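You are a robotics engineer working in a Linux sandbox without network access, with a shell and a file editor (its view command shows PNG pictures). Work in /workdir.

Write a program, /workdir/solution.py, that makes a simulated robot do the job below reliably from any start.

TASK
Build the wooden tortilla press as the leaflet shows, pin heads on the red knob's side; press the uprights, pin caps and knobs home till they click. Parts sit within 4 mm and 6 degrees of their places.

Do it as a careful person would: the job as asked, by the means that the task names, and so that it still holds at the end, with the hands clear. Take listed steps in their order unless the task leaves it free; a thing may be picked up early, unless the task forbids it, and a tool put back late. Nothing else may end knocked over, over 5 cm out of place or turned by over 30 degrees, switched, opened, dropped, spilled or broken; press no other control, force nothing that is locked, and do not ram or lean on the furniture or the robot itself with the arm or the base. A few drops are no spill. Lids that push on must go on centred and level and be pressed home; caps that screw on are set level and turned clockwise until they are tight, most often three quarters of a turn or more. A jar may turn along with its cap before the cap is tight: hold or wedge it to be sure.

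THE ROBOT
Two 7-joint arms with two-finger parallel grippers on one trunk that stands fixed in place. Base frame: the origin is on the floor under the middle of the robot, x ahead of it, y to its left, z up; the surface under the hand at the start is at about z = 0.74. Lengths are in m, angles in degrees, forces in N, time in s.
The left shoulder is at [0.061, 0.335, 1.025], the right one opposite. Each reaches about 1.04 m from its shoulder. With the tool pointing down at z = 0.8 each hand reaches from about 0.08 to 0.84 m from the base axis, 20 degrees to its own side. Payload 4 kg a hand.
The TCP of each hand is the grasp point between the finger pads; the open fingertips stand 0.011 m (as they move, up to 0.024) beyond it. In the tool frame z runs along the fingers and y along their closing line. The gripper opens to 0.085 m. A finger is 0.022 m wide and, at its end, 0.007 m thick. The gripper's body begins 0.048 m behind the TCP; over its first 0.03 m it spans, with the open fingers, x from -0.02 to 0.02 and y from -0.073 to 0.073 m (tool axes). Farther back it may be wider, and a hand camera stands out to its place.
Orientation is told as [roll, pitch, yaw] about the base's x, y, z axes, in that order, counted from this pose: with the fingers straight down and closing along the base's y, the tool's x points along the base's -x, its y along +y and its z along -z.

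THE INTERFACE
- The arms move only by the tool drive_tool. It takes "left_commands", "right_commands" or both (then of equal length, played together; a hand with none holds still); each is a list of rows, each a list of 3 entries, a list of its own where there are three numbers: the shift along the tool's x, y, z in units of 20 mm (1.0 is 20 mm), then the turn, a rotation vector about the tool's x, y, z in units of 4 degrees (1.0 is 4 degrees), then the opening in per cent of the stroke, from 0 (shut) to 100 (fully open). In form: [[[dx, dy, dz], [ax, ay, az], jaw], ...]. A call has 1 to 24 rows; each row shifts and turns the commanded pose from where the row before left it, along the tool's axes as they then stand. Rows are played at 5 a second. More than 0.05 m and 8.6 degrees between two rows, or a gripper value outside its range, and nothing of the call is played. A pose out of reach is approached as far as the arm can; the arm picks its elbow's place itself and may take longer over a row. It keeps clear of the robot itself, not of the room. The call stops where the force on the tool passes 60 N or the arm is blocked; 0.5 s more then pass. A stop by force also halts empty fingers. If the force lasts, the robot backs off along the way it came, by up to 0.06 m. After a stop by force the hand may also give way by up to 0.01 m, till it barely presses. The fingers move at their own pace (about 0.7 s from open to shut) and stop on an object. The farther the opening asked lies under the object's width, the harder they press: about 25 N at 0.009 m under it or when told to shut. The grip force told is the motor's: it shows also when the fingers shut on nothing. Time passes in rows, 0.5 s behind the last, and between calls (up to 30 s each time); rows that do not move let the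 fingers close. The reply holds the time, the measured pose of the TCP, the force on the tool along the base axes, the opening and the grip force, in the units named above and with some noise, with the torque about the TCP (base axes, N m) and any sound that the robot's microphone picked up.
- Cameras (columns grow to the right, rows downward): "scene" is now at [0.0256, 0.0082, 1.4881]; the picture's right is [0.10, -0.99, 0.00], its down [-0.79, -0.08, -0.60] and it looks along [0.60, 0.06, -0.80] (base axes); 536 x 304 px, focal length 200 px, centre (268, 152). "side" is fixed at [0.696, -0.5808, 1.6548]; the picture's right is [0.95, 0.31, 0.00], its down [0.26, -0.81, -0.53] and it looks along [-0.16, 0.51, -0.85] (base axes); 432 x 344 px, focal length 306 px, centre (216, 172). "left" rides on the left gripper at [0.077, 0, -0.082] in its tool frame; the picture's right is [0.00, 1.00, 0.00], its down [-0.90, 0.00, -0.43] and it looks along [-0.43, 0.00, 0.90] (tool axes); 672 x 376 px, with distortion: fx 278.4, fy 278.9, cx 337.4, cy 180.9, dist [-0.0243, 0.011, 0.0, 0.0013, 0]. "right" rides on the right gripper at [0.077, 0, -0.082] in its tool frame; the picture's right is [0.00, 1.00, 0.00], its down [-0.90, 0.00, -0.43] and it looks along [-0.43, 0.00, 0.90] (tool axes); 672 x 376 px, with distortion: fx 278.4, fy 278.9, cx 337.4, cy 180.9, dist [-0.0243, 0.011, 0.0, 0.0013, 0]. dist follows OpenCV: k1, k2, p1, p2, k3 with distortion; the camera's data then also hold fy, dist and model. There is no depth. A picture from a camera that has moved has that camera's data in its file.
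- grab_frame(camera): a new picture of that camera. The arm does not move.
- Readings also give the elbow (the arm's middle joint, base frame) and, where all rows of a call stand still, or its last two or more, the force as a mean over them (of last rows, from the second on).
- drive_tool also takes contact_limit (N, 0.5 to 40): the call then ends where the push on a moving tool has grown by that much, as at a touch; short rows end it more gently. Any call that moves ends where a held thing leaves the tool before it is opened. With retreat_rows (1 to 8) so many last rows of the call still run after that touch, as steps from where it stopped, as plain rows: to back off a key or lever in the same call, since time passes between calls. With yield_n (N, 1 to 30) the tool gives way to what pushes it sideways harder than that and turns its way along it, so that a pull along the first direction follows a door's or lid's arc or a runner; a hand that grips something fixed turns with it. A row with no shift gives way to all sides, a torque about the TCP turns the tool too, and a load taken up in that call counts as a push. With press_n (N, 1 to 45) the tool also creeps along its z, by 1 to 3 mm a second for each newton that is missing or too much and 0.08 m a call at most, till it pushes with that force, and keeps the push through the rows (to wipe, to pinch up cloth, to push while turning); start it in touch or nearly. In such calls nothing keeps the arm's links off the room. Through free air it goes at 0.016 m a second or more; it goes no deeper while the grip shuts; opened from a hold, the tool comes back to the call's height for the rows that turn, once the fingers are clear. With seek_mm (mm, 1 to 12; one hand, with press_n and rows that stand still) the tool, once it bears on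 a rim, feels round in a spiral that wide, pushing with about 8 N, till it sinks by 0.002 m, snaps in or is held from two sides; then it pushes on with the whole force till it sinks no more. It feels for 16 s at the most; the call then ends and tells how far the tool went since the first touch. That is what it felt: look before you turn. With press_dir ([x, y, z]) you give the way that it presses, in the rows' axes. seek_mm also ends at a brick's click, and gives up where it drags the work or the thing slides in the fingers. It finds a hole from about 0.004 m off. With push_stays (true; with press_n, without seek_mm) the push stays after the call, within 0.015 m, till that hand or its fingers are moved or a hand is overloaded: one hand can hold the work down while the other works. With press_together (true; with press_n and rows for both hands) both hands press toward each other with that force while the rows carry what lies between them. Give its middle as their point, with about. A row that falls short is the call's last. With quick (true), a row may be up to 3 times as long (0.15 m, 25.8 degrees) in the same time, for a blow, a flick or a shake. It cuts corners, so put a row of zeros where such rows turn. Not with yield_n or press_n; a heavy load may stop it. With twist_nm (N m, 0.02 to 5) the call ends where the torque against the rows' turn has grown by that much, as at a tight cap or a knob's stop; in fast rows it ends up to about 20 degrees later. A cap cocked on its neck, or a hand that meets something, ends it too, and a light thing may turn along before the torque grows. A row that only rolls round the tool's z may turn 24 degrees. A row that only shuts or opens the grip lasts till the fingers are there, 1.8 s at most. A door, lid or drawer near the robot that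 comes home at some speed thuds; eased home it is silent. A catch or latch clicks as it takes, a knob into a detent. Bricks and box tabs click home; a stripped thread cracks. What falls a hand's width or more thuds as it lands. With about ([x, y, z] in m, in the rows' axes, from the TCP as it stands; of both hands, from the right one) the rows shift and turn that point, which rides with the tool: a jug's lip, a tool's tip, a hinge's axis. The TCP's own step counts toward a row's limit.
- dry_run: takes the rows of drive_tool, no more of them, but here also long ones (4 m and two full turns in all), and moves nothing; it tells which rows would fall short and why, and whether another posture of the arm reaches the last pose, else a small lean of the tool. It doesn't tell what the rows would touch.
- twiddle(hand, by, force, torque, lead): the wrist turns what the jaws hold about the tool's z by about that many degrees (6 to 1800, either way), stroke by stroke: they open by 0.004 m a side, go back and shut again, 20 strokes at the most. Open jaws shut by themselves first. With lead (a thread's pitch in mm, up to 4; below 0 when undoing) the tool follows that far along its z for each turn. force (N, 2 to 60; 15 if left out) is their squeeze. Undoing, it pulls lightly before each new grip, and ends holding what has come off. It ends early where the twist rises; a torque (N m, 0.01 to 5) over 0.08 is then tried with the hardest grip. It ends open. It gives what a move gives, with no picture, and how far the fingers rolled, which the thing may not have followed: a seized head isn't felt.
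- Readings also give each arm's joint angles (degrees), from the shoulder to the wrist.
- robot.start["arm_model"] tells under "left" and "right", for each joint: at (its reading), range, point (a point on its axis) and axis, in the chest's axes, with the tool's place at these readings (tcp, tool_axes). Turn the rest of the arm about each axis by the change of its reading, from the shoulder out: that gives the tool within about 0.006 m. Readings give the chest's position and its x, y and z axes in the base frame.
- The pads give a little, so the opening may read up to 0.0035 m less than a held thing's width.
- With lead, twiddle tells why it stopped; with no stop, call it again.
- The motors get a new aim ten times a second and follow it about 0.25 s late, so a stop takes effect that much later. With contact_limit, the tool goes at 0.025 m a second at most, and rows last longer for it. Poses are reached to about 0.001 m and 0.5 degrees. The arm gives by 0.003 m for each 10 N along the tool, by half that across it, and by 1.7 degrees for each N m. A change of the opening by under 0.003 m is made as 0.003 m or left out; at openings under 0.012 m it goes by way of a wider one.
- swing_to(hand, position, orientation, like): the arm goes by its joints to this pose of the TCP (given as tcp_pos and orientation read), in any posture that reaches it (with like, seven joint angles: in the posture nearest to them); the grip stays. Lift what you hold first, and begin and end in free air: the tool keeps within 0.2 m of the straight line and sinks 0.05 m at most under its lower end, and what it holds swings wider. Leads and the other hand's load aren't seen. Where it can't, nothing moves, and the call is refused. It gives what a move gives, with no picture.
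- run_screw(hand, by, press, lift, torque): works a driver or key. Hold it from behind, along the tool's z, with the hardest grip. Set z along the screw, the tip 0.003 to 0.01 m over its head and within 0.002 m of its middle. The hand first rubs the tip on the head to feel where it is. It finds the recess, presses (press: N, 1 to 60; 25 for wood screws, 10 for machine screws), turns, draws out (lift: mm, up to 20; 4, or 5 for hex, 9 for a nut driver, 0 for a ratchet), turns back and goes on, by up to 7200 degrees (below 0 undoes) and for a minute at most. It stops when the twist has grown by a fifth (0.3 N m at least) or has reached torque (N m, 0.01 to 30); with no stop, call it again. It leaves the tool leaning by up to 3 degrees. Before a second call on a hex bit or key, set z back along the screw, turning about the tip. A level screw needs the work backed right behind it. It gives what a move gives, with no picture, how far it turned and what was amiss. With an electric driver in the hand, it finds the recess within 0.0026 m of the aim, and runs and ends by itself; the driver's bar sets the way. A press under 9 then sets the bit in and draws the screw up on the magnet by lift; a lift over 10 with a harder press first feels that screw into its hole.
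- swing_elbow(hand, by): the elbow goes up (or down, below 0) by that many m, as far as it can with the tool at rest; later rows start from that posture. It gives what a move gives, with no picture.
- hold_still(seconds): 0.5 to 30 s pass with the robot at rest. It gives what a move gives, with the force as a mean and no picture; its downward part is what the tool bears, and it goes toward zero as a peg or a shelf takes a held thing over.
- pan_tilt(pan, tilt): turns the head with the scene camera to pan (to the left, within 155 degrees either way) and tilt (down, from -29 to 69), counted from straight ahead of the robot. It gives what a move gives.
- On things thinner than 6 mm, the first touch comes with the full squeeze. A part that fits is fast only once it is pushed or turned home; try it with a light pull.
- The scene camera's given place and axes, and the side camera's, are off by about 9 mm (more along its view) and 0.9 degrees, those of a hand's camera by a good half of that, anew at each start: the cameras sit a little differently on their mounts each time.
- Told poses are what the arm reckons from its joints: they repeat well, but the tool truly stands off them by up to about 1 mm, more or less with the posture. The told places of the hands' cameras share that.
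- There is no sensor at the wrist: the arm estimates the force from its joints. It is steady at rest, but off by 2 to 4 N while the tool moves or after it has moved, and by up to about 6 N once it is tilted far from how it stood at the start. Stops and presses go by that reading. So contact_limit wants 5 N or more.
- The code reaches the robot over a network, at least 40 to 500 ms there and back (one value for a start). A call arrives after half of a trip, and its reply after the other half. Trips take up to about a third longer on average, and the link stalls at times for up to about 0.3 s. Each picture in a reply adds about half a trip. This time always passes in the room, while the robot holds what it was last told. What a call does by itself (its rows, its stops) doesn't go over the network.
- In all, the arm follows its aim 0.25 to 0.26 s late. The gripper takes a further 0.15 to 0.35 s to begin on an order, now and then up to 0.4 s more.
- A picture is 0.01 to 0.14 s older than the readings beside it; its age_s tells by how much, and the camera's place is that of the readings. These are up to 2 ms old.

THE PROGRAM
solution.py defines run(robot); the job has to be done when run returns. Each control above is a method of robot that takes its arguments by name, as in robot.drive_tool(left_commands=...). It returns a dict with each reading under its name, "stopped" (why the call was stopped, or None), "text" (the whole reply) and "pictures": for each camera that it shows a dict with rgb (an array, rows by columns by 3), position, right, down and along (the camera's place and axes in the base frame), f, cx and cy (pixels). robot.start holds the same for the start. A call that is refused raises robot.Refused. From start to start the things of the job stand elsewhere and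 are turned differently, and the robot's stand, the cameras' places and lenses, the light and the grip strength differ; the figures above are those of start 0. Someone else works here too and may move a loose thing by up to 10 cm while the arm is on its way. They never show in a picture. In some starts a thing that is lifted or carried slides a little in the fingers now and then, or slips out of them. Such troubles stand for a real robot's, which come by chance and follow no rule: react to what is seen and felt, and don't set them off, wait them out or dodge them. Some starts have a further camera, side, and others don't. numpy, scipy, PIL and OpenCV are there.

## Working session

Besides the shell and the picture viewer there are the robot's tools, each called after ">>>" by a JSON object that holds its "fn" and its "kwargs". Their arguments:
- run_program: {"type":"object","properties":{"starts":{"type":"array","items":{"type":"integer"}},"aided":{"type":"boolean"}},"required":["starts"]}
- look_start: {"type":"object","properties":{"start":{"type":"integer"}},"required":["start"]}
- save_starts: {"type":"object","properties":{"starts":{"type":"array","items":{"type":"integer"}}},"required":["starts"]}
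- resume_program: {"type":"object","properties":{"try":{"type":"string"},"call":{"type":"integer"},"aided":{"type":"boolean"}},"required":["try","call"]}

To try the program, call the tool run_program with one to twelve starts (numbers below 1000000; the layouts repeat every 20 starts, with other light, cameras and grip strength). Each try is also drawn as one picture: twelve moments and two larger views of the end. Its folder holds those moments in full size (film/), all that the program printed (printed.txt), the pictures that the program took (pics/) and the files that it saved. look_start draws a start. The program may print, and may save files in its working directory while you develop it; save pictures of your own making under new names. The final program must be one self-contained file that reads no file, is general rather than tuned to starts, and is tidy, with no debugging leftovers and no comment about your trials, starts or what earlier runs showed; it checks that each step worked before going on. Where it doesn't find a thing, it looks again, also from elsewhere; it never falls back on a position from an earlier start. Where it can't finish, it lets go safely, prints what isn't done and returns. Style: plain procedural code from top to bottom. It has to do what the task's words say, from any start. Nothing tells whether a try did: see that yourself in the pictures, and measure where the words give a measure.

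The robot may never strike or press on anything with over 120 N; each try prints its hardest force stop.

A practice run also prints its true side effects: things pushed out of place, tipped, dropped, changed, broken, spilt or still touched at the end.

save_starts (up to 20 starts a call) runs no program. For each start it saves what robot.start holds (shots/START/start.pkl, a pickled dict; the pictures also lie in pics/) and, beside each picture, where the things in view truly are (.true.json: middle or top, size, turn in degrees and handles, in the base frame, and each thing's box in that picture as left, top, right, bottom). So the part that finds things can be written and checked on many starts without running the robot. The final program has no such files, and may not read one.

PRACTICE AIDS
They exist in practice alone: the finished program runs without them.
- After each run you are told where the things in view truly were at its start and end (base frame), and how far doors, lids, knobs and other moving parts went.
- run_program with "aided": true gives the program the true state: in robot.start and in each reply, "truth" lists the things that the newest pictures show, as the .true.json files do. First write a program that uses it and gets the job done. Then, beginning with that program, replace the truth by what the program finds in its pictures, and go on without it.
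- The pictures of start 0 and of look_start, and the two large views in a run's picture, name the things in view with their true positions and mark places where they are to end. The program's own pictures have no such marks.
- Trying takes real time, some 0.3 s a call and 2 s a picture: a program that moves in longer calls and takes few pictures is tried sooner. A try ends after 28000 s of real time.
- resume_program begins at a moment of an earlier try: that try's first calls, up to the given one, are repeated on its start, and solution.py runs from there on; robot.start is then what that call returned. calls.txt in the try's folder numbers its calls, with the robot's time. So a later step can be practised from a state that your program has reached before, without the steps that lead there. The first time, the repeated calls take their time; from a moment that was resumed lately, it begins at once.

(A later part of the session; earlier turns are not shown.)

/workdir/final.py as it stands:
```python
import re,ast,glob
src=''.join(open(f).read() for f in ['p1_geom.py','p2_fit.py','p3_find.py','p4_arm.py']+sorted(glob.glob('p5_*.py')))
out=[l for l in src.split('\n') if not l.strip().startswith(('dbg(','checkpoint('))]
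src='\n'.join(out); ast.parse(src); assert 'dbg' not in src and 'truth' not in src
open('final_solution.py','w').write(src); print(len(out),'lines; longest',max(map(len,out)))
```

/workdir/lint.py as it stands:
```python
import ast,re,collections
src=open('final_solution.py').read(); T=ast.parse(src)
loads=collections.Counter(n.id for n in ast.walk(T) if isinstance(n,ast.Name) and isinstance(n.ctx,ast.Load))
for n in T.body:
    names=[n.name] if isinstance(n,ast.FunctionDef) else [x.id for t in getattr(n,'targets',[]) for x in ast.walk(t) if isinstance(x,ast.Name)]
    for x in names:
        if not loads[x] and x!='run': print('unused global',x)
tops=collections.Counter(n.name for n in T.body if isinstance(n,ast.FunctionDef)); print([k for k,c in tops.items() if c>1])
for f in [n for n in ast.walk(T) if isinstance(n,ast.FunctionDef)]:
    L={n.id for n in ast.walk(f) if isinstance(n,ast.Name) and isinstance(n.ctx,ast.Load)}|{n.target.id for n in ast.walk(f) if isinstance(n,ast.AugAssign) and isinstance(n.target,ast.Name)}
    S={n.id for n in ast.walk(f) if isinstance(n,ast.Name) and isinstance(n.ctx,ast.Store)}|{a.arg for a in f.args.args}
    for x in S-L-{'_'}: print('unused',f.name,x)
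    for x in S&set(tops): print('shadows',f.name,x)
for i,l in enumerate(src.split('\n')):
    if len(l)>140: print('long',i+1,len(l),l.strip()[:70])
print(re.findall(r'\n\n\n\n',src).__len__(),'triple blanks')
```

View /workdir/pics/sheet.png

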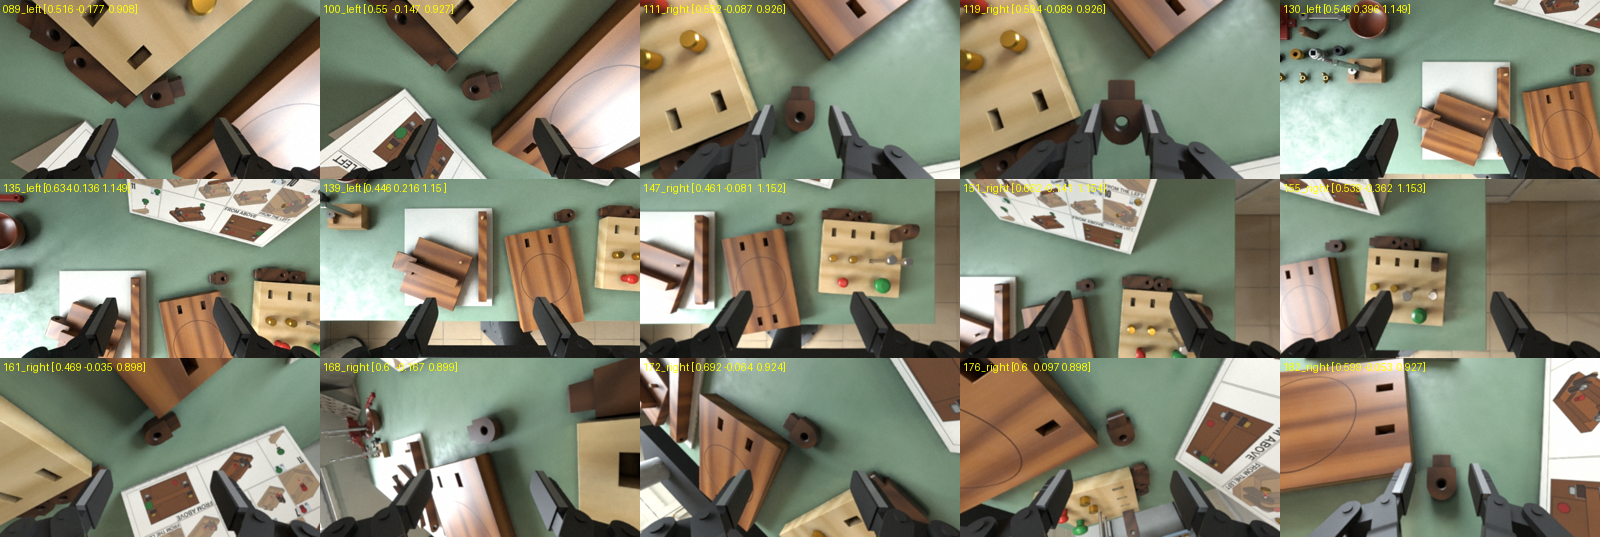

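```bash
cd /workdir; python3 final.py; python3 lint.py; cp final_solution.py solution.py; cp final_solution.py final_043.py; grep -c dbg solution.py; python3 -c "import solution"; diff final_042.py solution.py
```

```text
2558 lines; longest 140
[]
0 triple blanks
0
1417,1418c1417,1421
<     costs, stops, openings = holds(hand, name, grasps, np.array([course(name, grasp, goal) for grasp in grasps]), RELEASE_ROOM, maps)
<     return np.where([grasp["final"] for grasp in grasps], costs, np.inf), stops, openings
---
>     """Rates the grasps for placing the part. Only those serve in which it gets at least half of the way in."""
>     courses = np.array([course(name, grasp, goal) for grasp in grasps])
>     costs, stops, openings = holds(hand, name, grasps, courses, RELEASE_ROOM, maps)
>     enters = (inv(goal) @ courses[:, 1])[:, 2, 3] < travel(name) / 2
>     return np.where(enters & [grasp["final"] for grasp in grasps], costs, np.inf), stops, openings
```

>>> {"fn": "run_program", "kwargs": {"starts": [122,124,125,126,127,128,129,130,131,132,133,134]}}

```text
start 122: the program ran to its end; ended at 1233 s after 818 calls; force stops 0; side effects: none; picture: runs/043_start122/film.png
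truly, at the start (base frame, m): tortilla press base middle [0.661, -0.069, 0.756], turned -94.0 degrees; long pin middle [0.62, -0.388, 0.802], turned -90.0 degrees; short pin middle [0.62, -0.445, 0.79], turned -90.0 degrees; press plate middle [0.601, 0.267, 0.769], turned -85.0 degrees; press lever middle [0.636, 0.094, 0.764], turned -90.0 degrees; hinge cheek middle [0.773, -0.288, 0.749], turned 143.0 degrees; hinge cheek middle [0.708, -0.219, 0.749], turned 130.0 degrees; lever post middle [0.752, -0.349, 0.749], turned -89.0 degrees; lever post middle [0.778, -0.46, 0.749], turned 40.0 degrees; pin cap middle [0.62, -0.332, 0.776], turned -90.0 degrees; pin cap middle [0.62, -0.275, 0.776], turned -90.0 degrees; small red knob middle [0.555, -0.305, 0.782], turned -90.0 degrees; large green knob middle [0.555, -0.41, 0.786], turned -90.0 degrees; parts board middle [0.604, 0.232, 0.743], turned -85.0 degrees; socket block middle [0.625, -0.36, 0.754], turned -90.0 degrees
truly, at the end (base frame, m): tortilla press base middle [0.603, -0.065, 0.756], turned -94.0 degrees; long pin middle [0.713, -0.075, 0.792], turned 176.0 degrees; short pin middle [0.494, -0.058, 0.831], turned 176.0 degrees; press plate middle [0.624, -0.067, 0.795], turned -94.0 degrees; press lever middle [0.613, -0.067, 0.838], turned -94.0 degrees; hinge cheek middle [0.71, -0.108, 0.782], turned -94.0 degrees; hinge cheek middle [0.716, -0.04, 0.782], turned -95.0 degrees; lever post middle [0.492, -0.079, 0.802], turned -94.0 degrees; lever post middle [0.495, -0.035, 0.802], turned 85.0 degrees; pin cap middle [0.497, -0.017, 0.831], turned -4.0 degrees; pin cap middle [0.718, -0.022, 0.792], turned 178.0 degrees; small red knob middle [0.542, -0.119, 0.807], turned -79.0 degrees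; large green knob middle [0.722, -0.075, 0.863], turned -80.0 degrees
The press is built.

start 124: the program ran to its end; ended at 1537 s after 910 calls; force stops 0; side effects: none; picture: runs/043_start124/film.png
truly, at the start (base frame, m): tortilla press base middle [0.603, 0.024, 0.756], turned -113.0 degrees; long pin middle [0.57, -0.288, 0.802], turned -90.0 degrees; short pin middle [0.57, -0.345, 0.79], turned -90.0 degrees; press plate middle [0.589, 0.361, 0.769], turned -82.0 degrees; press lever middle [0.575, 0.221, 0.765], turned -89.0 degrees; hinge cheek middle [0.73, -0.145, 0.749], turned 113.0 degrees; hinge cheek middle [0.645, -0.232, 0.778], turned -90.0 degrees; lever post middle [0.706, -0.289, 0.788], turned -36.0 degrees; lever post middle [0.723, -0.361, 0.749], turned -74.0 degrees; pin cap middle [0.57, -0.232, 0.776], turned -90.0 degrees; pin cap middle [0.57, -0.175, 0.776], turned -90.0 degrees; small red knob middle [0.505, -0.205, 0.782], turned -90.0 degrees; large green knob middle [0.505, -0.31, 0.786], turned -90.0 degrees; socket block middle [0.575, -0.26, 0.754], turned -90.0 degrees; parts board middle [0.574, 0.326, 0.743], turned -89.0 degrees
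truly, at the end (base frame, m): tortilla press base middle [0.555, 0.026, 0.756], turned -112.0 degrees; long pin middle [0.657, -0.016, 0.791], turned 158.0 degrees; short pin middle [0.57, -0.345, 0.79], turned -90.0 degrees; press plate middle [0.574, 0.019, 0.795], turned -112.0 degrees; press lever middle [0.575, 0.221, 0.765], turned -89.0 degrees; hinge cheek middle [0.644, -0.047, 0.782], turned -112.0 degrees; hinge cheek middle [0.67, 0.016, 0.782], turned -112.0 degrees; lever post middle [0.706, -0.289, 0.788], turned -36.0 degrees; lever post middle [0.723, -0.361, 0.749], turned -74.0 degrees; pin cap middle [0.57, -0.232, 0.776], turned -90.0 degrees; pin cap middle [0.677, 0.034, 0.791], turned 158.0 degrees; small red knob middle [0.505, -0.205, 0.782], turned -90.0 degrees; large green knob middle [0.505, -0.31, 0.786], turned -90.0 degrees
Trouble: the cap 2 has slipped out of the fingers
Trouble: no hand can get to the cap 2
Trouble: no hand can get to the cap 2
Trouble: no hand can get to the cap 2
Trouble: no hand can get to the cap 2
Trouble: no hand can get to the cap 2
Trouble: no hand can get to the cap 2
Trouble: no hand can get to the cap 2
Trouble: no hand can get to the cap 2
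Not done: cap, red knob, post, post, lever, short pin, cap, green knob

start 125: the program ran to its end; ended at 1225 s after 730 calls; force stops 0; side effects: none; picture: runs/043_start125/film.png
truly, at the start (base frame, m): tortilla press base middle [0.521, -0.005, 0.756], turned -96.0 degrees; long pin middle [0.475, -0.293, 0.802], turned -92.0 degrees; short pin middle [0.473, -0.35, 0.79], turned -92.0 degrees; press plate middle [0.465, 0.342, 0.769], turned -83.0 degrees; press lever middle [0.518, 0.161, 0.763], turned -95.0 degrees; hinge cheek middle [0.62, -0.163, 0.749], turned 22.0 degrees; hinge cheek middle [0.643, -0.219, 0.758], turned -91.0 degrees; lever post middle [0.615, -0.341, 0.749], turned -117.0 degrees; lever post middle [0.548, -0.352, 0.798], turned -92.0 degrees; pin cap middle [0.476, -0.237, 0.776], turned -92.0 degrees; pin cap middle [0.478, -0.18, 0.776], turned -92.0 degrees; small red knob middle [0.412, -0.208, 0.782], turned -92.0 degrees; large green knob middle [0.409, -0.313, 0.786], turned -92.0 degrees; socket block middle [0.481, -0.265, 0.754], turned -92.0 degrees; parts board middle [0.469, 0.307, 0.743], turned -83.0 degrees; leaflet middle [0.829, 0.061, 0.873], turned -98.0 degrees
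truly, at the end (base frame, m): tortilla press base middle [0.524, -0.002, 0.756], turned -95.0 degrees; long pin middle [0.633, -0.014, 0.791], turned -5.0 degrees; short pin middle [0.414, 0.007, 0.831], turned -6.0 degrees; press plate middle [0.544, -0.002, 0.795], turned -96.0 degrees; press lever middle [0.533, -0.002, 0.838], turned -95.0 degrees; hinge cheek middle [0.63, -0.046, 0.782], turned -96.0 degrees; hinge cheek middle [0.636, 0.022, 0.782], turned -95.0 degrees; lever post middle [0.412, -0.014, 0.802], turned -95.0 degrees; lever post middle [0.416, 0.03, 0.802], turned -95.0 degrees; pin cap middle [0.418, 0.048, 0.831], turned -5.0 degrees; pin cap middle [0.638, 0.039, 0.791], turned 175.0 degrees; small red knob middle [0.461, -0.052, 0.807], turned -96.0 degrees; large green knob middle [0.642, -0.012, 0.863], turned -97.0 degrees; mill spindle middle [0.595, 0.598, 0.838], turned -90.0 degrees; parts board middle [0.469, 0.307, 0.743], turned -83.0 degrees
The press is built.

start 126: the program ran to its end; ended at 1453 s after 860 calls; force stops 0; side effects: none; picture: runs/043_start126/film.png
truly, at the start (base frame, m): tortilla press base middle [0.661, 0.07, 0.756], turned 5.0 degrees; long pin middle [0.62, -0.238, 0.802], turned -90.0 degrees; short pin middle [0.62, -0.295, 0.79], turned -90.0 degrees; press plate middle [0.543, 0.41, 0.769], turned -83.0 degrees; press lever middle [0.624, 0.265, 0.765], turned -90.0 degrees; hinge cheek middle [0.779, -0.113, 0.749], turned 32.0 degrees; hinge cheek middle [0.781, -0.177, 0.749], turned -156.0 degrees; lever post middle [0.763, -0.273, 0.749], turned 107.0 degrees; lever post middle [0.695, -0.295, 0.798], turned -90.0 degrees; pin cap middle [0.62, -0.182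, 0.776], turned -90.0 degrees; pin cap middle [0.62, -0.125, 0.776], turned -90.0 degrees; small red knob middle [0.555, -0.155, 0.782], turned -90.0 degrees; large green knob middle [0.555, -0.26, 0.786], turned -90.0 degrees; parts board middle [0.625, 0.37, 0.743], turned -90.0 degrees
truly, at the end (base frame, m): tortilla press base middle [0.598, 0.072, 0.756], turned 6.0 degrees; long pin middle [0.588, 0.182, 0.792], turned -84.0 degrees; short pin middle [0.611, -0.037, 0.831], turned 96.0 degrees; press plate middle [0.596, 0.093, 0.795], turned 6.0 degrees; press lever middle [0.599, 0.081, 0.838], turned 5.0 degrees; hinge cheek middle [0.62, 0.185, 0.782], turned -174.0 degrees; hinge cheek middle [0.552, 0.178, 0.782], turned -174.0 degrees; lever post middle [0.589, -0.04, 0.802], turned -174.0 degrees; lever post middle [0.632, -0.035, 0.802], turned 7.0 degrees; pin cap middle [0.57, -0.042, 0.831], turned 96.0 degrees; pin cap middle [0.535, 0.176, 0.792], turned -84.0 degrees; small red knob middle [0.662, 0.021, 0.807], turned -69.0 degrees; large green knob middle [0.589, 0.19, 0.863], turned -68.0 degrees
The press is built.

start 127: the program ran to its end; ended at 1261 s after 759 calls; force stops 0; side effects: none; picture: runs/043_start127/film.png
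truly, at the start (base frame, m): tortilla press base middle [0.482, 0.013, 0.756], turned -94.0 degrees; long pin middle [0.47, -0.288, 0.802], turned -90.0 degrees; short pin middle [0.47, -0.345, 0.79], turned -90.0 degrees; press plate middle [0.45, 0.342, 0.769], turned -90.0 degrees; press lever middle [0.449, 0.202, 0.765], turned -90.0 degrees; hinge cheek middle [0.613, -0.133, 0.749], turned -172.0 degrees; hinge cheek middle [0.629, -0.207, 0.749], turned -154.0 degrees; lever post middle [0.545, -0.288, 0.798], turned -90.0 degrees; lever post middle [0.6, -0.347, 0.749], turned -83.0 degrees; pin cap middle [0.47, -0.232, 0.776], turned -90.0 degrees; pin cap middle [0.47, -0.175, 0.776], turned -90.0 degrees; small red knob middle [0.405, -0.205, 0.782], turned -90.0 degrees; large green knob middle [0.405, -0.31, 0.786], turned -90.0 degrees; parts board middle [0.45, 0.307, 0.743], turned -90.0 degrees; socket block middle [0.475, -0.26, 0.754], turned -90.0 degrees; leaflet middle [0.823, 0.015, 0.873], turned -89.0 degrees
truly, at the end (base frame, m): tortilla press base middle [0.484, 0.014, 0.756], turned -94.0 degrees; long pin middle [0.593, 0.005, 0.791], turned -4.0 degrees; short pin middle [0.374, 0.02, 0.832], turned -25.0 degrees; press plate middle [0.504, 0.012, 0.795], turned -94.0 degrees; press lever middle [0.493, 0.014, 0.838], turned -94.0 degrees; hinge cheek middle [0.591, -0.028, 0.782], turned -94.0 degrees; hinge cheek middle [0.596, 0.04, 0.782], turned -94.0 degrees; lever post middle [0.375, 0.044, 0.802], turned -94.0 degrees; lever post middle [0.372, 0.0, 0.802], turned -94.0 degrees; pin cap middle [0.377, 0.061, 0.831], turned 176.0 degrees; pin cap middle [0.597, 0.058, 0.791], turned 176.0 degrees; small red knob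 middle [0.422, -0.04, 0.807], turned -94.0 degrees; large green knob middle [0.602, 0.006, 0.863], turned -122.0 degrees; mill spindle middle [0.595, 0.598, 0.838], turned -90.0 degrees; crank washer middle [0.595, 0.648, 0.778], turned -90.0 degrees; parts board middle [0.45, 0.307, 0.743], turned -90.0 degrees
The press is built.

start 128: the program ran to its end; ended at 1034 s after 747 calls; force stops 0; side effects: none; picture: runs/043_start128/film.png
truly, at the start (base frame, m): tortilla press base middle [0.504, 0.044, 0.756], turned 98.0 degrees; long pin middle [0.516, -0.245, 0.802], turned -94.0 degrees; short pin middle [0.512, -0.302, 0.79], turned -94.0 degrees; press plate middle [0.54, 0.414, 0.769], turned -99.0 degrees; press lever middle [0.491, 0.272, 0.765], turned -88.0 degrees; hinge cheek middle [0.649, -0.208, 0.749], turned -94.0 degrees; hinge cheek middle [0.691, -0.161, 0.749], turned 161.0 degrees; lever post middle [0.69, -0.266, 0.749], turned -171.0 degrees; lever post middle [0.587, -0.307, 0.798], turned -94.0 degrees; pin cap middle [0.52, -0.189, 0.776], turned -94.0 degrees; pin cap middle [0.524, -0.133, 0.776], turned -94.0 degrees; small red knob middle [0.457, -0.158, 0.782], turned -94.0 degrees; large green knob middle [0.45, -0.263, 0.786], turned -94.0 degrees; socket block middle [0.523, -0.218, 0.754], turned -94.0 degrees; parts board middle [0.535, 0.379, 0.743], turned -99.0 degrees; leaflet middle [0.852, 0.119, 0.873], turned -82.0 degrees
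truly, at the end (base frame, m): tortilla press base middle [0.504, 0.043, 0.756], turned 98.0 degrees; long pin middle [0.395, 0.028, 0.792], turned 8.0 degrees; short pin middle [0.613, 0.06, 0.831], turned 8.0 degrees; press plate middle [0.483, 0.04, 0.795], turned 98.0 degrees; press lever middle [0.496, 0.042, 0.838], turned 98.0 degrees; hinge cheek middle [0.391, 0.061, 0.782], turned -82.0 degrees; hinge cheek middle [0.4, -0.006, 0.782], turned -82.0 degrees; lever post middle [0.61, 0.08, 0.802], turned 98.0 degrees; lever post middle [0.616, 0.036, 0.802], turned -83.0 degrees; pin cap middle [0.402, -0.024, 0.792], turned 8.0 degrees; pin cap middle [0.619, 0.019, 0.831], turned -172.0 degrees; small red knob middle [0.553, 0.109, 0.807], turned -86.0 degrees; large green knob middle [0.388, 0.028, 0.863], turned -131.0 degrees; parts board middle [0.535, 0.379, 0.743], turned -99.0 degrees
The press is built.

start 129: the program ran to its end; ended at 1294 s after 905 calls; force stops 0; side effects: none; picture: runs/043_start129/film.png
truly, at the start (base frame, m): tortilla press base middle [0.441, 0.138, 0.756], turned -78.0 degrees; long pin middle [0.422, -0.202, 0.802], turned -93.0 degrees; short pin middle [0.419, -0.259, 0.79], turned -93.0 degrees; press plate middle [0.386, 0.443, 0.769], turned -89.0 degrees; press lever middle [0.42, 0.334, 0.765], turned -89.0 degrees; hinge cheek middle [0.561, -0.152, 0.749], turned -97.0 degrees; hinge cheek middle [0.554, -0.215, 0.749], turned 71.0 degrees; lever post middle [0.509, -0.021, 0.749], turned -4.0 degrees; lever post middle [0.494, -0.263, 0.798], turned -93.0 degrees; pin cap middle [0.425, -0.147, 0.776], turned -93.0 degrees; pin cap middle [0.428, -0.09, 0.776], turned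 -93.0 degrees; small red knob middle [0.362, -0.116, 0.782], turned -93.0 degrees; large green knob middle [0.356, -0.221, 0.786], turned -93.0 degrees; leaflet middle [0.741, 0.211, 0.873], turned -88.0 degrees; socket block middle [0.429, -0.175, 0.754], turned -93.0 degrees; parts board middle [0.419, 0.439, 0.743], turned -89.0 degrees
truly, at the end (base frame, m): tortilla press base middle [0.437, 0.153, 0.756], turned -74.0 degrees; long pin middle [0.543, 0.182, 0.792], turned 16.0 degrees; short pin middle [0.332, 0.12, 0.831], turned -163.0 degrees; press plate middle [0.457, 0.16, 0.795], turned -74.0 degrees; press lever middle [0.446, 0.155, 0.838], turned -74.0 degrees; hinge cheek middle [0.552, 0.152, 0.782], turned -74.0 degrees; hinge cheek middle [0.533, 0.217, 0.782], turned 106.0 degrees; lever post middle [0.325, 0.143, 0.802], turned 107.0 degrees; lever post middle [0.338, 0.101, 0.802], turned 106.0 degrees; pin cap middle [0.32, 0.16, 0.831], turned -164.0 degrees; pin cap middle [0.529, 0.234, 0.792], turned -164.0 degrees; small red knob middle [0.398, 0.083, 0.807], turned -137.0 degrees; large green knob middle [0.551, 0.186, 0.863], turned -121.0 degrees; parts board middle [0.419, 0.439, 0.743], turned -89.0 degrees; mill spindle middle [0.545, 0.698, 0.838], turned -90.0 degrees; spindle block middle [0.545, 0.72, 0.758], turned -90.0 degrees
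Trouble: the long pin doesn't go into its place
The press is built.

start 130: the program ran to its end; ended at 1264 s after 916 calls; force stops 0; side effects: none; picture: runs/043_start130/film.png
truly, at the start (base frame, m): tortilla press base middle [0.535, 0.02, 0.756], turned -90.0 degrees; long pin middle [0.52, -0.288, 0.802], turned -90.0 degrees; short pin middle [0.52, -0.345, 0.79], turned -90.0 degrees; press plate middle [0.442, 0.362, 0.769], turned 55.0 degrees; press lever middle [0.496, 0.164, 0.762], turned -80.0 degrees; hinge cheek middle [0.646, -0.104, 0.749], turned 160.0 degrees; hinge cheek middle [0.694, -0.232, 0.749], turned -128.0 degrees; lever post middle [0.661, -0.317, 0.749], turned 93.0 degrees; lever post middle [0.595, -0.345, 0.798], turned -90.0 degrees; pin cap middle [0.52, -0.232, 0.776], turned -90.0 degrees; pin cap middle [0.52, -0.175, 0.776], turned -90.0 degrees; small red knob middle [0.455, -0.205, 0.782], turned -90.0 degrees; large green knob middle [0.455, -0.31, 0.786], turned -90.0 degrees; socket block middle [0.525, -0.26, 0.754], turned -90.0 degrees; parts board middle [0.523, 0.334, 0.743], turned -91.0 degrees
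truly, at the end (base frame, m): tortilla press base middle [0.537, 0.021, 0.756], turned -90.0 degrees; long pin middle [0.647, 0.02, 0.791], turned -180.0 degrees; short pin middle [0.427, 0.019, 0.831], turned 2.0 degrees; press plate middle [0.558, 0.021, 0.795], turned -90.0 degrees; press lever middle [0.546, 0.019, 0.838], turned -90.0 degrees; hinge cheek middle [0.647, -0.012, 0.782], turned -90.0 degrees; hinge cheek middle [0.647, 0.056, 0.782], turned -90.0 degrees; lever post middle [0.427, -0.001, 0.802], turned -90.0 degrees; lever post middle [0.427, 0.043, 0.802], turned -90.0 degrees; pin cap middle [0.427, 0.06, 0.832], turned 0.0 degrees; pin cap middle [0.647, 0.073, 0.792], turned -180.0 degrees; small red knob middle [0.479, -0.037, 0.807], turned -104.0 degrees; large green knob middle [0.655, 0.018, 0.863], turned -106.0 degrees
Trouble: the fingers missed the cheek 2
Trouble: the short pin has slipped out of the fingers
The press is built.

start 131: the program ran to its end; ended at 1273 s after 817 calls; force stops 0; side effects: none; picture: runs/043_start131/film.png
truly, at the start (base frame, m): tortilla press base middle [0.427, 0.109, 0.756], turned -91.0 degrees; long pin middle [0.42, -0.238, 0.802], turned -90.0 degrees; short pin middle [0.42, -0.295, 0.79], turned -90.0 degrees; press plate middle [0.43, 0.402, 0.769], turned -95.0 degrees; press lever middle [0.375, 0.296, 0.765], turned -90.0 degrees; hinge cheek middle [0.495, -0.125, 0.778], turned -90.0 degrees; hinge cheek middle [0.521, -0.06, 0.749], turned -163.0 degrees; lever post middle [0.566, -0.112, 0.749], turned -71.0 degrees; lever post middle [0.575, -0.299, 0.749], turned 33.0 degrees; pin cap middle [0.42, -0.182, 0.776], turned -90.0 degrees;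 pin cap middle [0.42, -0.125, 0.776], turned -90.0 degrees; small red knob middle [0.355, -0.155, 0.782], turned -90.0 degrees; large green knob middle [0.355, -0.26, 0.786], turned -90.0 degrees; parts board middle [0.427, 0.368, 0.743], turned -95.0 degrees; socket block middle [0.425, -0.21, 0.754], turned -90.0 degrees; leaflet middle [0.784, 0.091, 0.873], turned -98.0 degrees
truly, at the end (base frame, m): tortilla press base middle [0.428, 0.11, 0.756], turned -91.0 degrees; long pin middle [0.538, 0.106, 0.792], turned -2.0 degrees; short pin middle [0.318, 0.11, 0.832], turned 180.0 degrees; press plate middle [0.449, 0.11, 0.795], turned -92.0 degrees; press lever middle [0.437, 0.11, 0.838], turned -91.0 degrees; hinge cheek middle [0.538, 0.141, 0.782], turned -91.0 degrees; hinge cheek middle [0.537, 0.073, 0.782], turned -91.0 degrees; lever post middle [0.317, 0.09, 0.802], turned -91.0 degrees; lever post middle [0.318, 0.134, 0.802], turned 89.0 degrees; pin cap middle [0.319, 0.151, 0.832], turned 179.0 degrees; pin cap middle [0.539, 0.159, 0.792], turned 179.0 degrees; small red knob middle [0.369, 0.055, 0.807], turned -91.0 degrees; large green knob middle [0.547, 0.108, 0.863], turned -137.0 degrees; mill spindle middle [0.545, 0.648, 0.838], turned -90.0 degrees; parts board middle [0.427, 0.368, 0.743], turned -95.0 degrees; spindle block middle [0.545, 0.67, 0.758], turned -90.0 degrees
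Trouble: the post 2 has slipped out of the fingers
The press is built.

start 132: the program ran to its end; ended at 1231 s after 794 calls; force stops 0; side effects: none; picture: runs/043_start132/film.png
truly, at the start (base frame, m): tortilla press base middle [0.579, 0.098, 0.756], turned -92.0 degrees; long pin middle [0.52, -0.238, 0.802], turned -90.0 degrees; short pin middle [0.52, -0.295, 0.79], turned -90.0 degrees; press plate middle [0.523, 0.414, 0.769], turned -84.0 degrees; press lever middle [0.535, 0.274, 0.765], turned -84.0 degrees; hinge cheek middle [0.595, -0.125, 0.778], turned -90.0 degrees; hinge cheek middle [0.67, -0.257, 0.749], turned -43.0 degrees; lever post middle [0.588, -0.056, 0.749], turned -19.0 degrees; lever post middle [0.595, -0.295, 0.798], turned -90.0 degrees; pin cap middle [0.52, -0.182, 0.776], turned -90.0 degrees; pin cap middle [0.52, -0.125, 0.776], turned -90.0 degrees; small red knob middle [0.455, -0.155, 0.782], turned -90.0 degrees; large green knob middle [0.455, -0.26, 0.786], turned -90.0 degrees; socket block middle [0.525, -0.21, 0.754], turned -90.0 degrees; parts board middle [0.527, 0.379, 0.743], turned -84.0 degrees
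truly, at the end (base frame, m): tortilla press base middle [0.533, 0.131, 0.756], turned -92.0 degrees; long pin middle [0.643, 0.126, 0.792], turned 179.0 degrees; short pin middle [0.423, 0.133, 0.831], turned 178.0 degrees; press plate middle [0.553, 0.13, 0.795], turned -91.0 degrees; press lever middle [0.542, 0.13, 0.838], turned -92.0 degrees; hinge cheek middle [0.643, 0.162, 0.782], turned -91.0 degrees; hinge cheek middle [0.642, 0.094, 0.782], turned -92.0 degrees; lever post middle [0.422, 0.112, 0.802], turned -91.0 degrees; lever post middle [0.423, 0.156, 0.802], turned -92.0 degrees; pin cap middle [0.644, 0.18, 0.791], turned 179.0 degrees; pin cap middle [0.424, 0.174, 0.832], turned -2.0 degrees; small red knob middle [0.474, 0.074, 0.807], turned -107.0 degrees; large green knob middle [0.651, 0.126, 0.863], turned -62.0 degrees; parts board middle [0.527, 0.379, 0.743], turned -84.0 degrees
Trouble: the long pin isn't fully in its place
The press is built.

start 133: the program ran to its end; ended at 1269 s after 832 calls; force stops 0; side effects: none; picture: runs/043_start133/film.png
truly, at the start (base frame, m): tortilla press base middle [0.48, -0.012, 0.756], turned -88.0 degrees; long pin middle [0.47, -0.338, 0.802], turned -90.0 degrees; short pin middle [0.47, -0.395, 0.79], turned -90.0 degrees; press plate middle [0.48, 0.308, 0.769], turned -81.0 degrees; press lever middle [0.455, 0.144, 0.765], turned -76.0 degrees; hinge cheek middle [0.608, -0.351, 0.749], turned 131.0 degrees; hinge cheek middle [0.628, -0.237, 0.749], turned 117.0 degrees; lever post middle [0.574, -0.166, 0.749], turned 150.0 degrees; lever post middle [0.641, -0.405, 0.749], turned -3.0 degrees; pin cap middle [0.47, -0.282, 0.776], turned -90.0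 degrees; pin cap middle [0.47, -0.225, 0.776], turned -90.0 degrees; small red knob middle [0.405, -0.255, 0.782], turned -90.0 degrees; large green knob middle [0.405, -0.36, 0.786], turned -90.0 degrees; socket block middle [0.475, -0.31, 0.754], turned -90.0 degrees; parts board middle [0.472, 0.272, 0.743], turned -77.0 degrees; leaflet middle [0.797, 0.079, 0.873], turned -88.0 degrees
truly, at the end (base frame, m): tortilla press base middle [0.48, -0.012, 0.756], turned -88.0 degrees; long pin middle [0.591, -0.01, 0.792], turned -179.0 degrees; short pin middle [0.371, -0.016, 0.832], turned 2.0 degrees; press plate middle [0.501, -0.01, 0.795], turned -89.0 degrees; press lever middle [0.49, -0.012, 0.838], turned -88.0 degrees; hinge cheek middle [0.589, 0.025, 0.782], turned -88.0 degrees; hinge cheek middle [0.591, -0.043, 0.782], turned -88.0 degrees; lever post middle [0.37, 0.007, 0.802], turned 92.0 degrees; lever post middle [0.371, -0.037, 0.802], turned 92.0 degrees; pin cap middle [0.369, 0.025, 0.832], turned 2.0 degrees; pin cap middle [0.589, 0.043, 0.792], turned -178.0 degrees; small red knob middle [0.425, -0.07, 0.807], turned -89.0 degrees; large green knob middle [0.599, -0.009, 0.863], turned -102.0 degrees; mill spindle middle [0.595, 0.548, 0.838], turned -90.0 degrees; crank washer middle [0.595, 0.598, 0.778], turned -90.0 degrees; socket block middle [0.475, -0.31, 0.754], turned -90.0 degrees
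Trouble: the right arm can't get to the place of the post 1
The press is built.

start 134: the program ran to its end; ended at 1058 s after 725 calls; force stops 0; side effects: none; picture: runs/043_start134/film.png
truly, at the start (base frame, m): tortilla press base middle [0.457, -0.085, 0.756], turned -106.0 degrees; long pin middle [0.47, -0.388, 0.802], turned -90.0 degrees; short pin middle [0.47, -0.445, 0.79], turned -90.0 degrees; press plate middle [0.488, 0.231, 0.769], turned -92.0 degrees; press lever middle [0.482, 0.091, 0.765], turned -92.0 degrees; hinge cheek middle [0.61, -0.361, 0.749], turned -55.0 degrees; hinge cheek middle [0.607, -0.422, 0.749], turned -129.0 degrees; lever post middle [0.618, -0.278, 0.749], turned -53.0 degrees; lever post middle [0.545, -0.445, 0.798], turned -90.0 degrees; pin cap middle [0.47, -0.332, 0.776], turned -90.0 degrees; pin cap middle [0.47, -0.275, 0.776], turned -90.0 degrees; small red knob middle [0.405, -0.305, 0.782], turned -90.0 degrees; large green knob middle [0.405, -0.41, 0.786], turned -90.0 degrees; socket block middle [0.475, -0.36, 0.754], turned -90.0 degrees; parts board middle [0.487, 0.196, 0.743], turned -92.0 degrees
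truly, at the end (base frame, m): tortilla press base middle [0.458, -0.084, 0.756], turned -106.0 degrees; long pin middle [0.564, -0.115, 0.792], turned -15.0 degrees; short pin middle [0.352, -0.056, 0.832], turned 160.0 degrees; press plate middle [0.478, -0.09, 0.795], turned -105.0 degrees; press lever middle [0.467, -0.087, 0.838], turned -105.0 degrees; hinge cheek middle [0.554, -0.147, 0.782], turned -106.0 degrees; hinge cheek middle [0.573, -0.081, 0.782], turned -106.0 degrees; lever post middle [0.346, -0.076, 0.802], turned -105.0 degrees; lever post middle [0.358, -0.034, 0.802], turned -106.0 degrees; pin cap middle [0.363, -0.016, 0.831], turned -16.0 degrees; pin cap middle [0.578, -0.063, 0.791], turned 165.0 degrees; small red knob middle [0.387, -0.125, 0.807], turned -75.0 degrees; large green knob middle [0.573, -0.115, 0.863], turned -105.0 degrees; mill spindle middle [0.595, 0.498, 0.838], turned -90.0 degrees; socket block middle [0.475, -0.36, 0.754], turned -90.0 degrees; crank washer middle [0.595, 0.548, 0.778], turned -90.0 degrees
The press is built.
```

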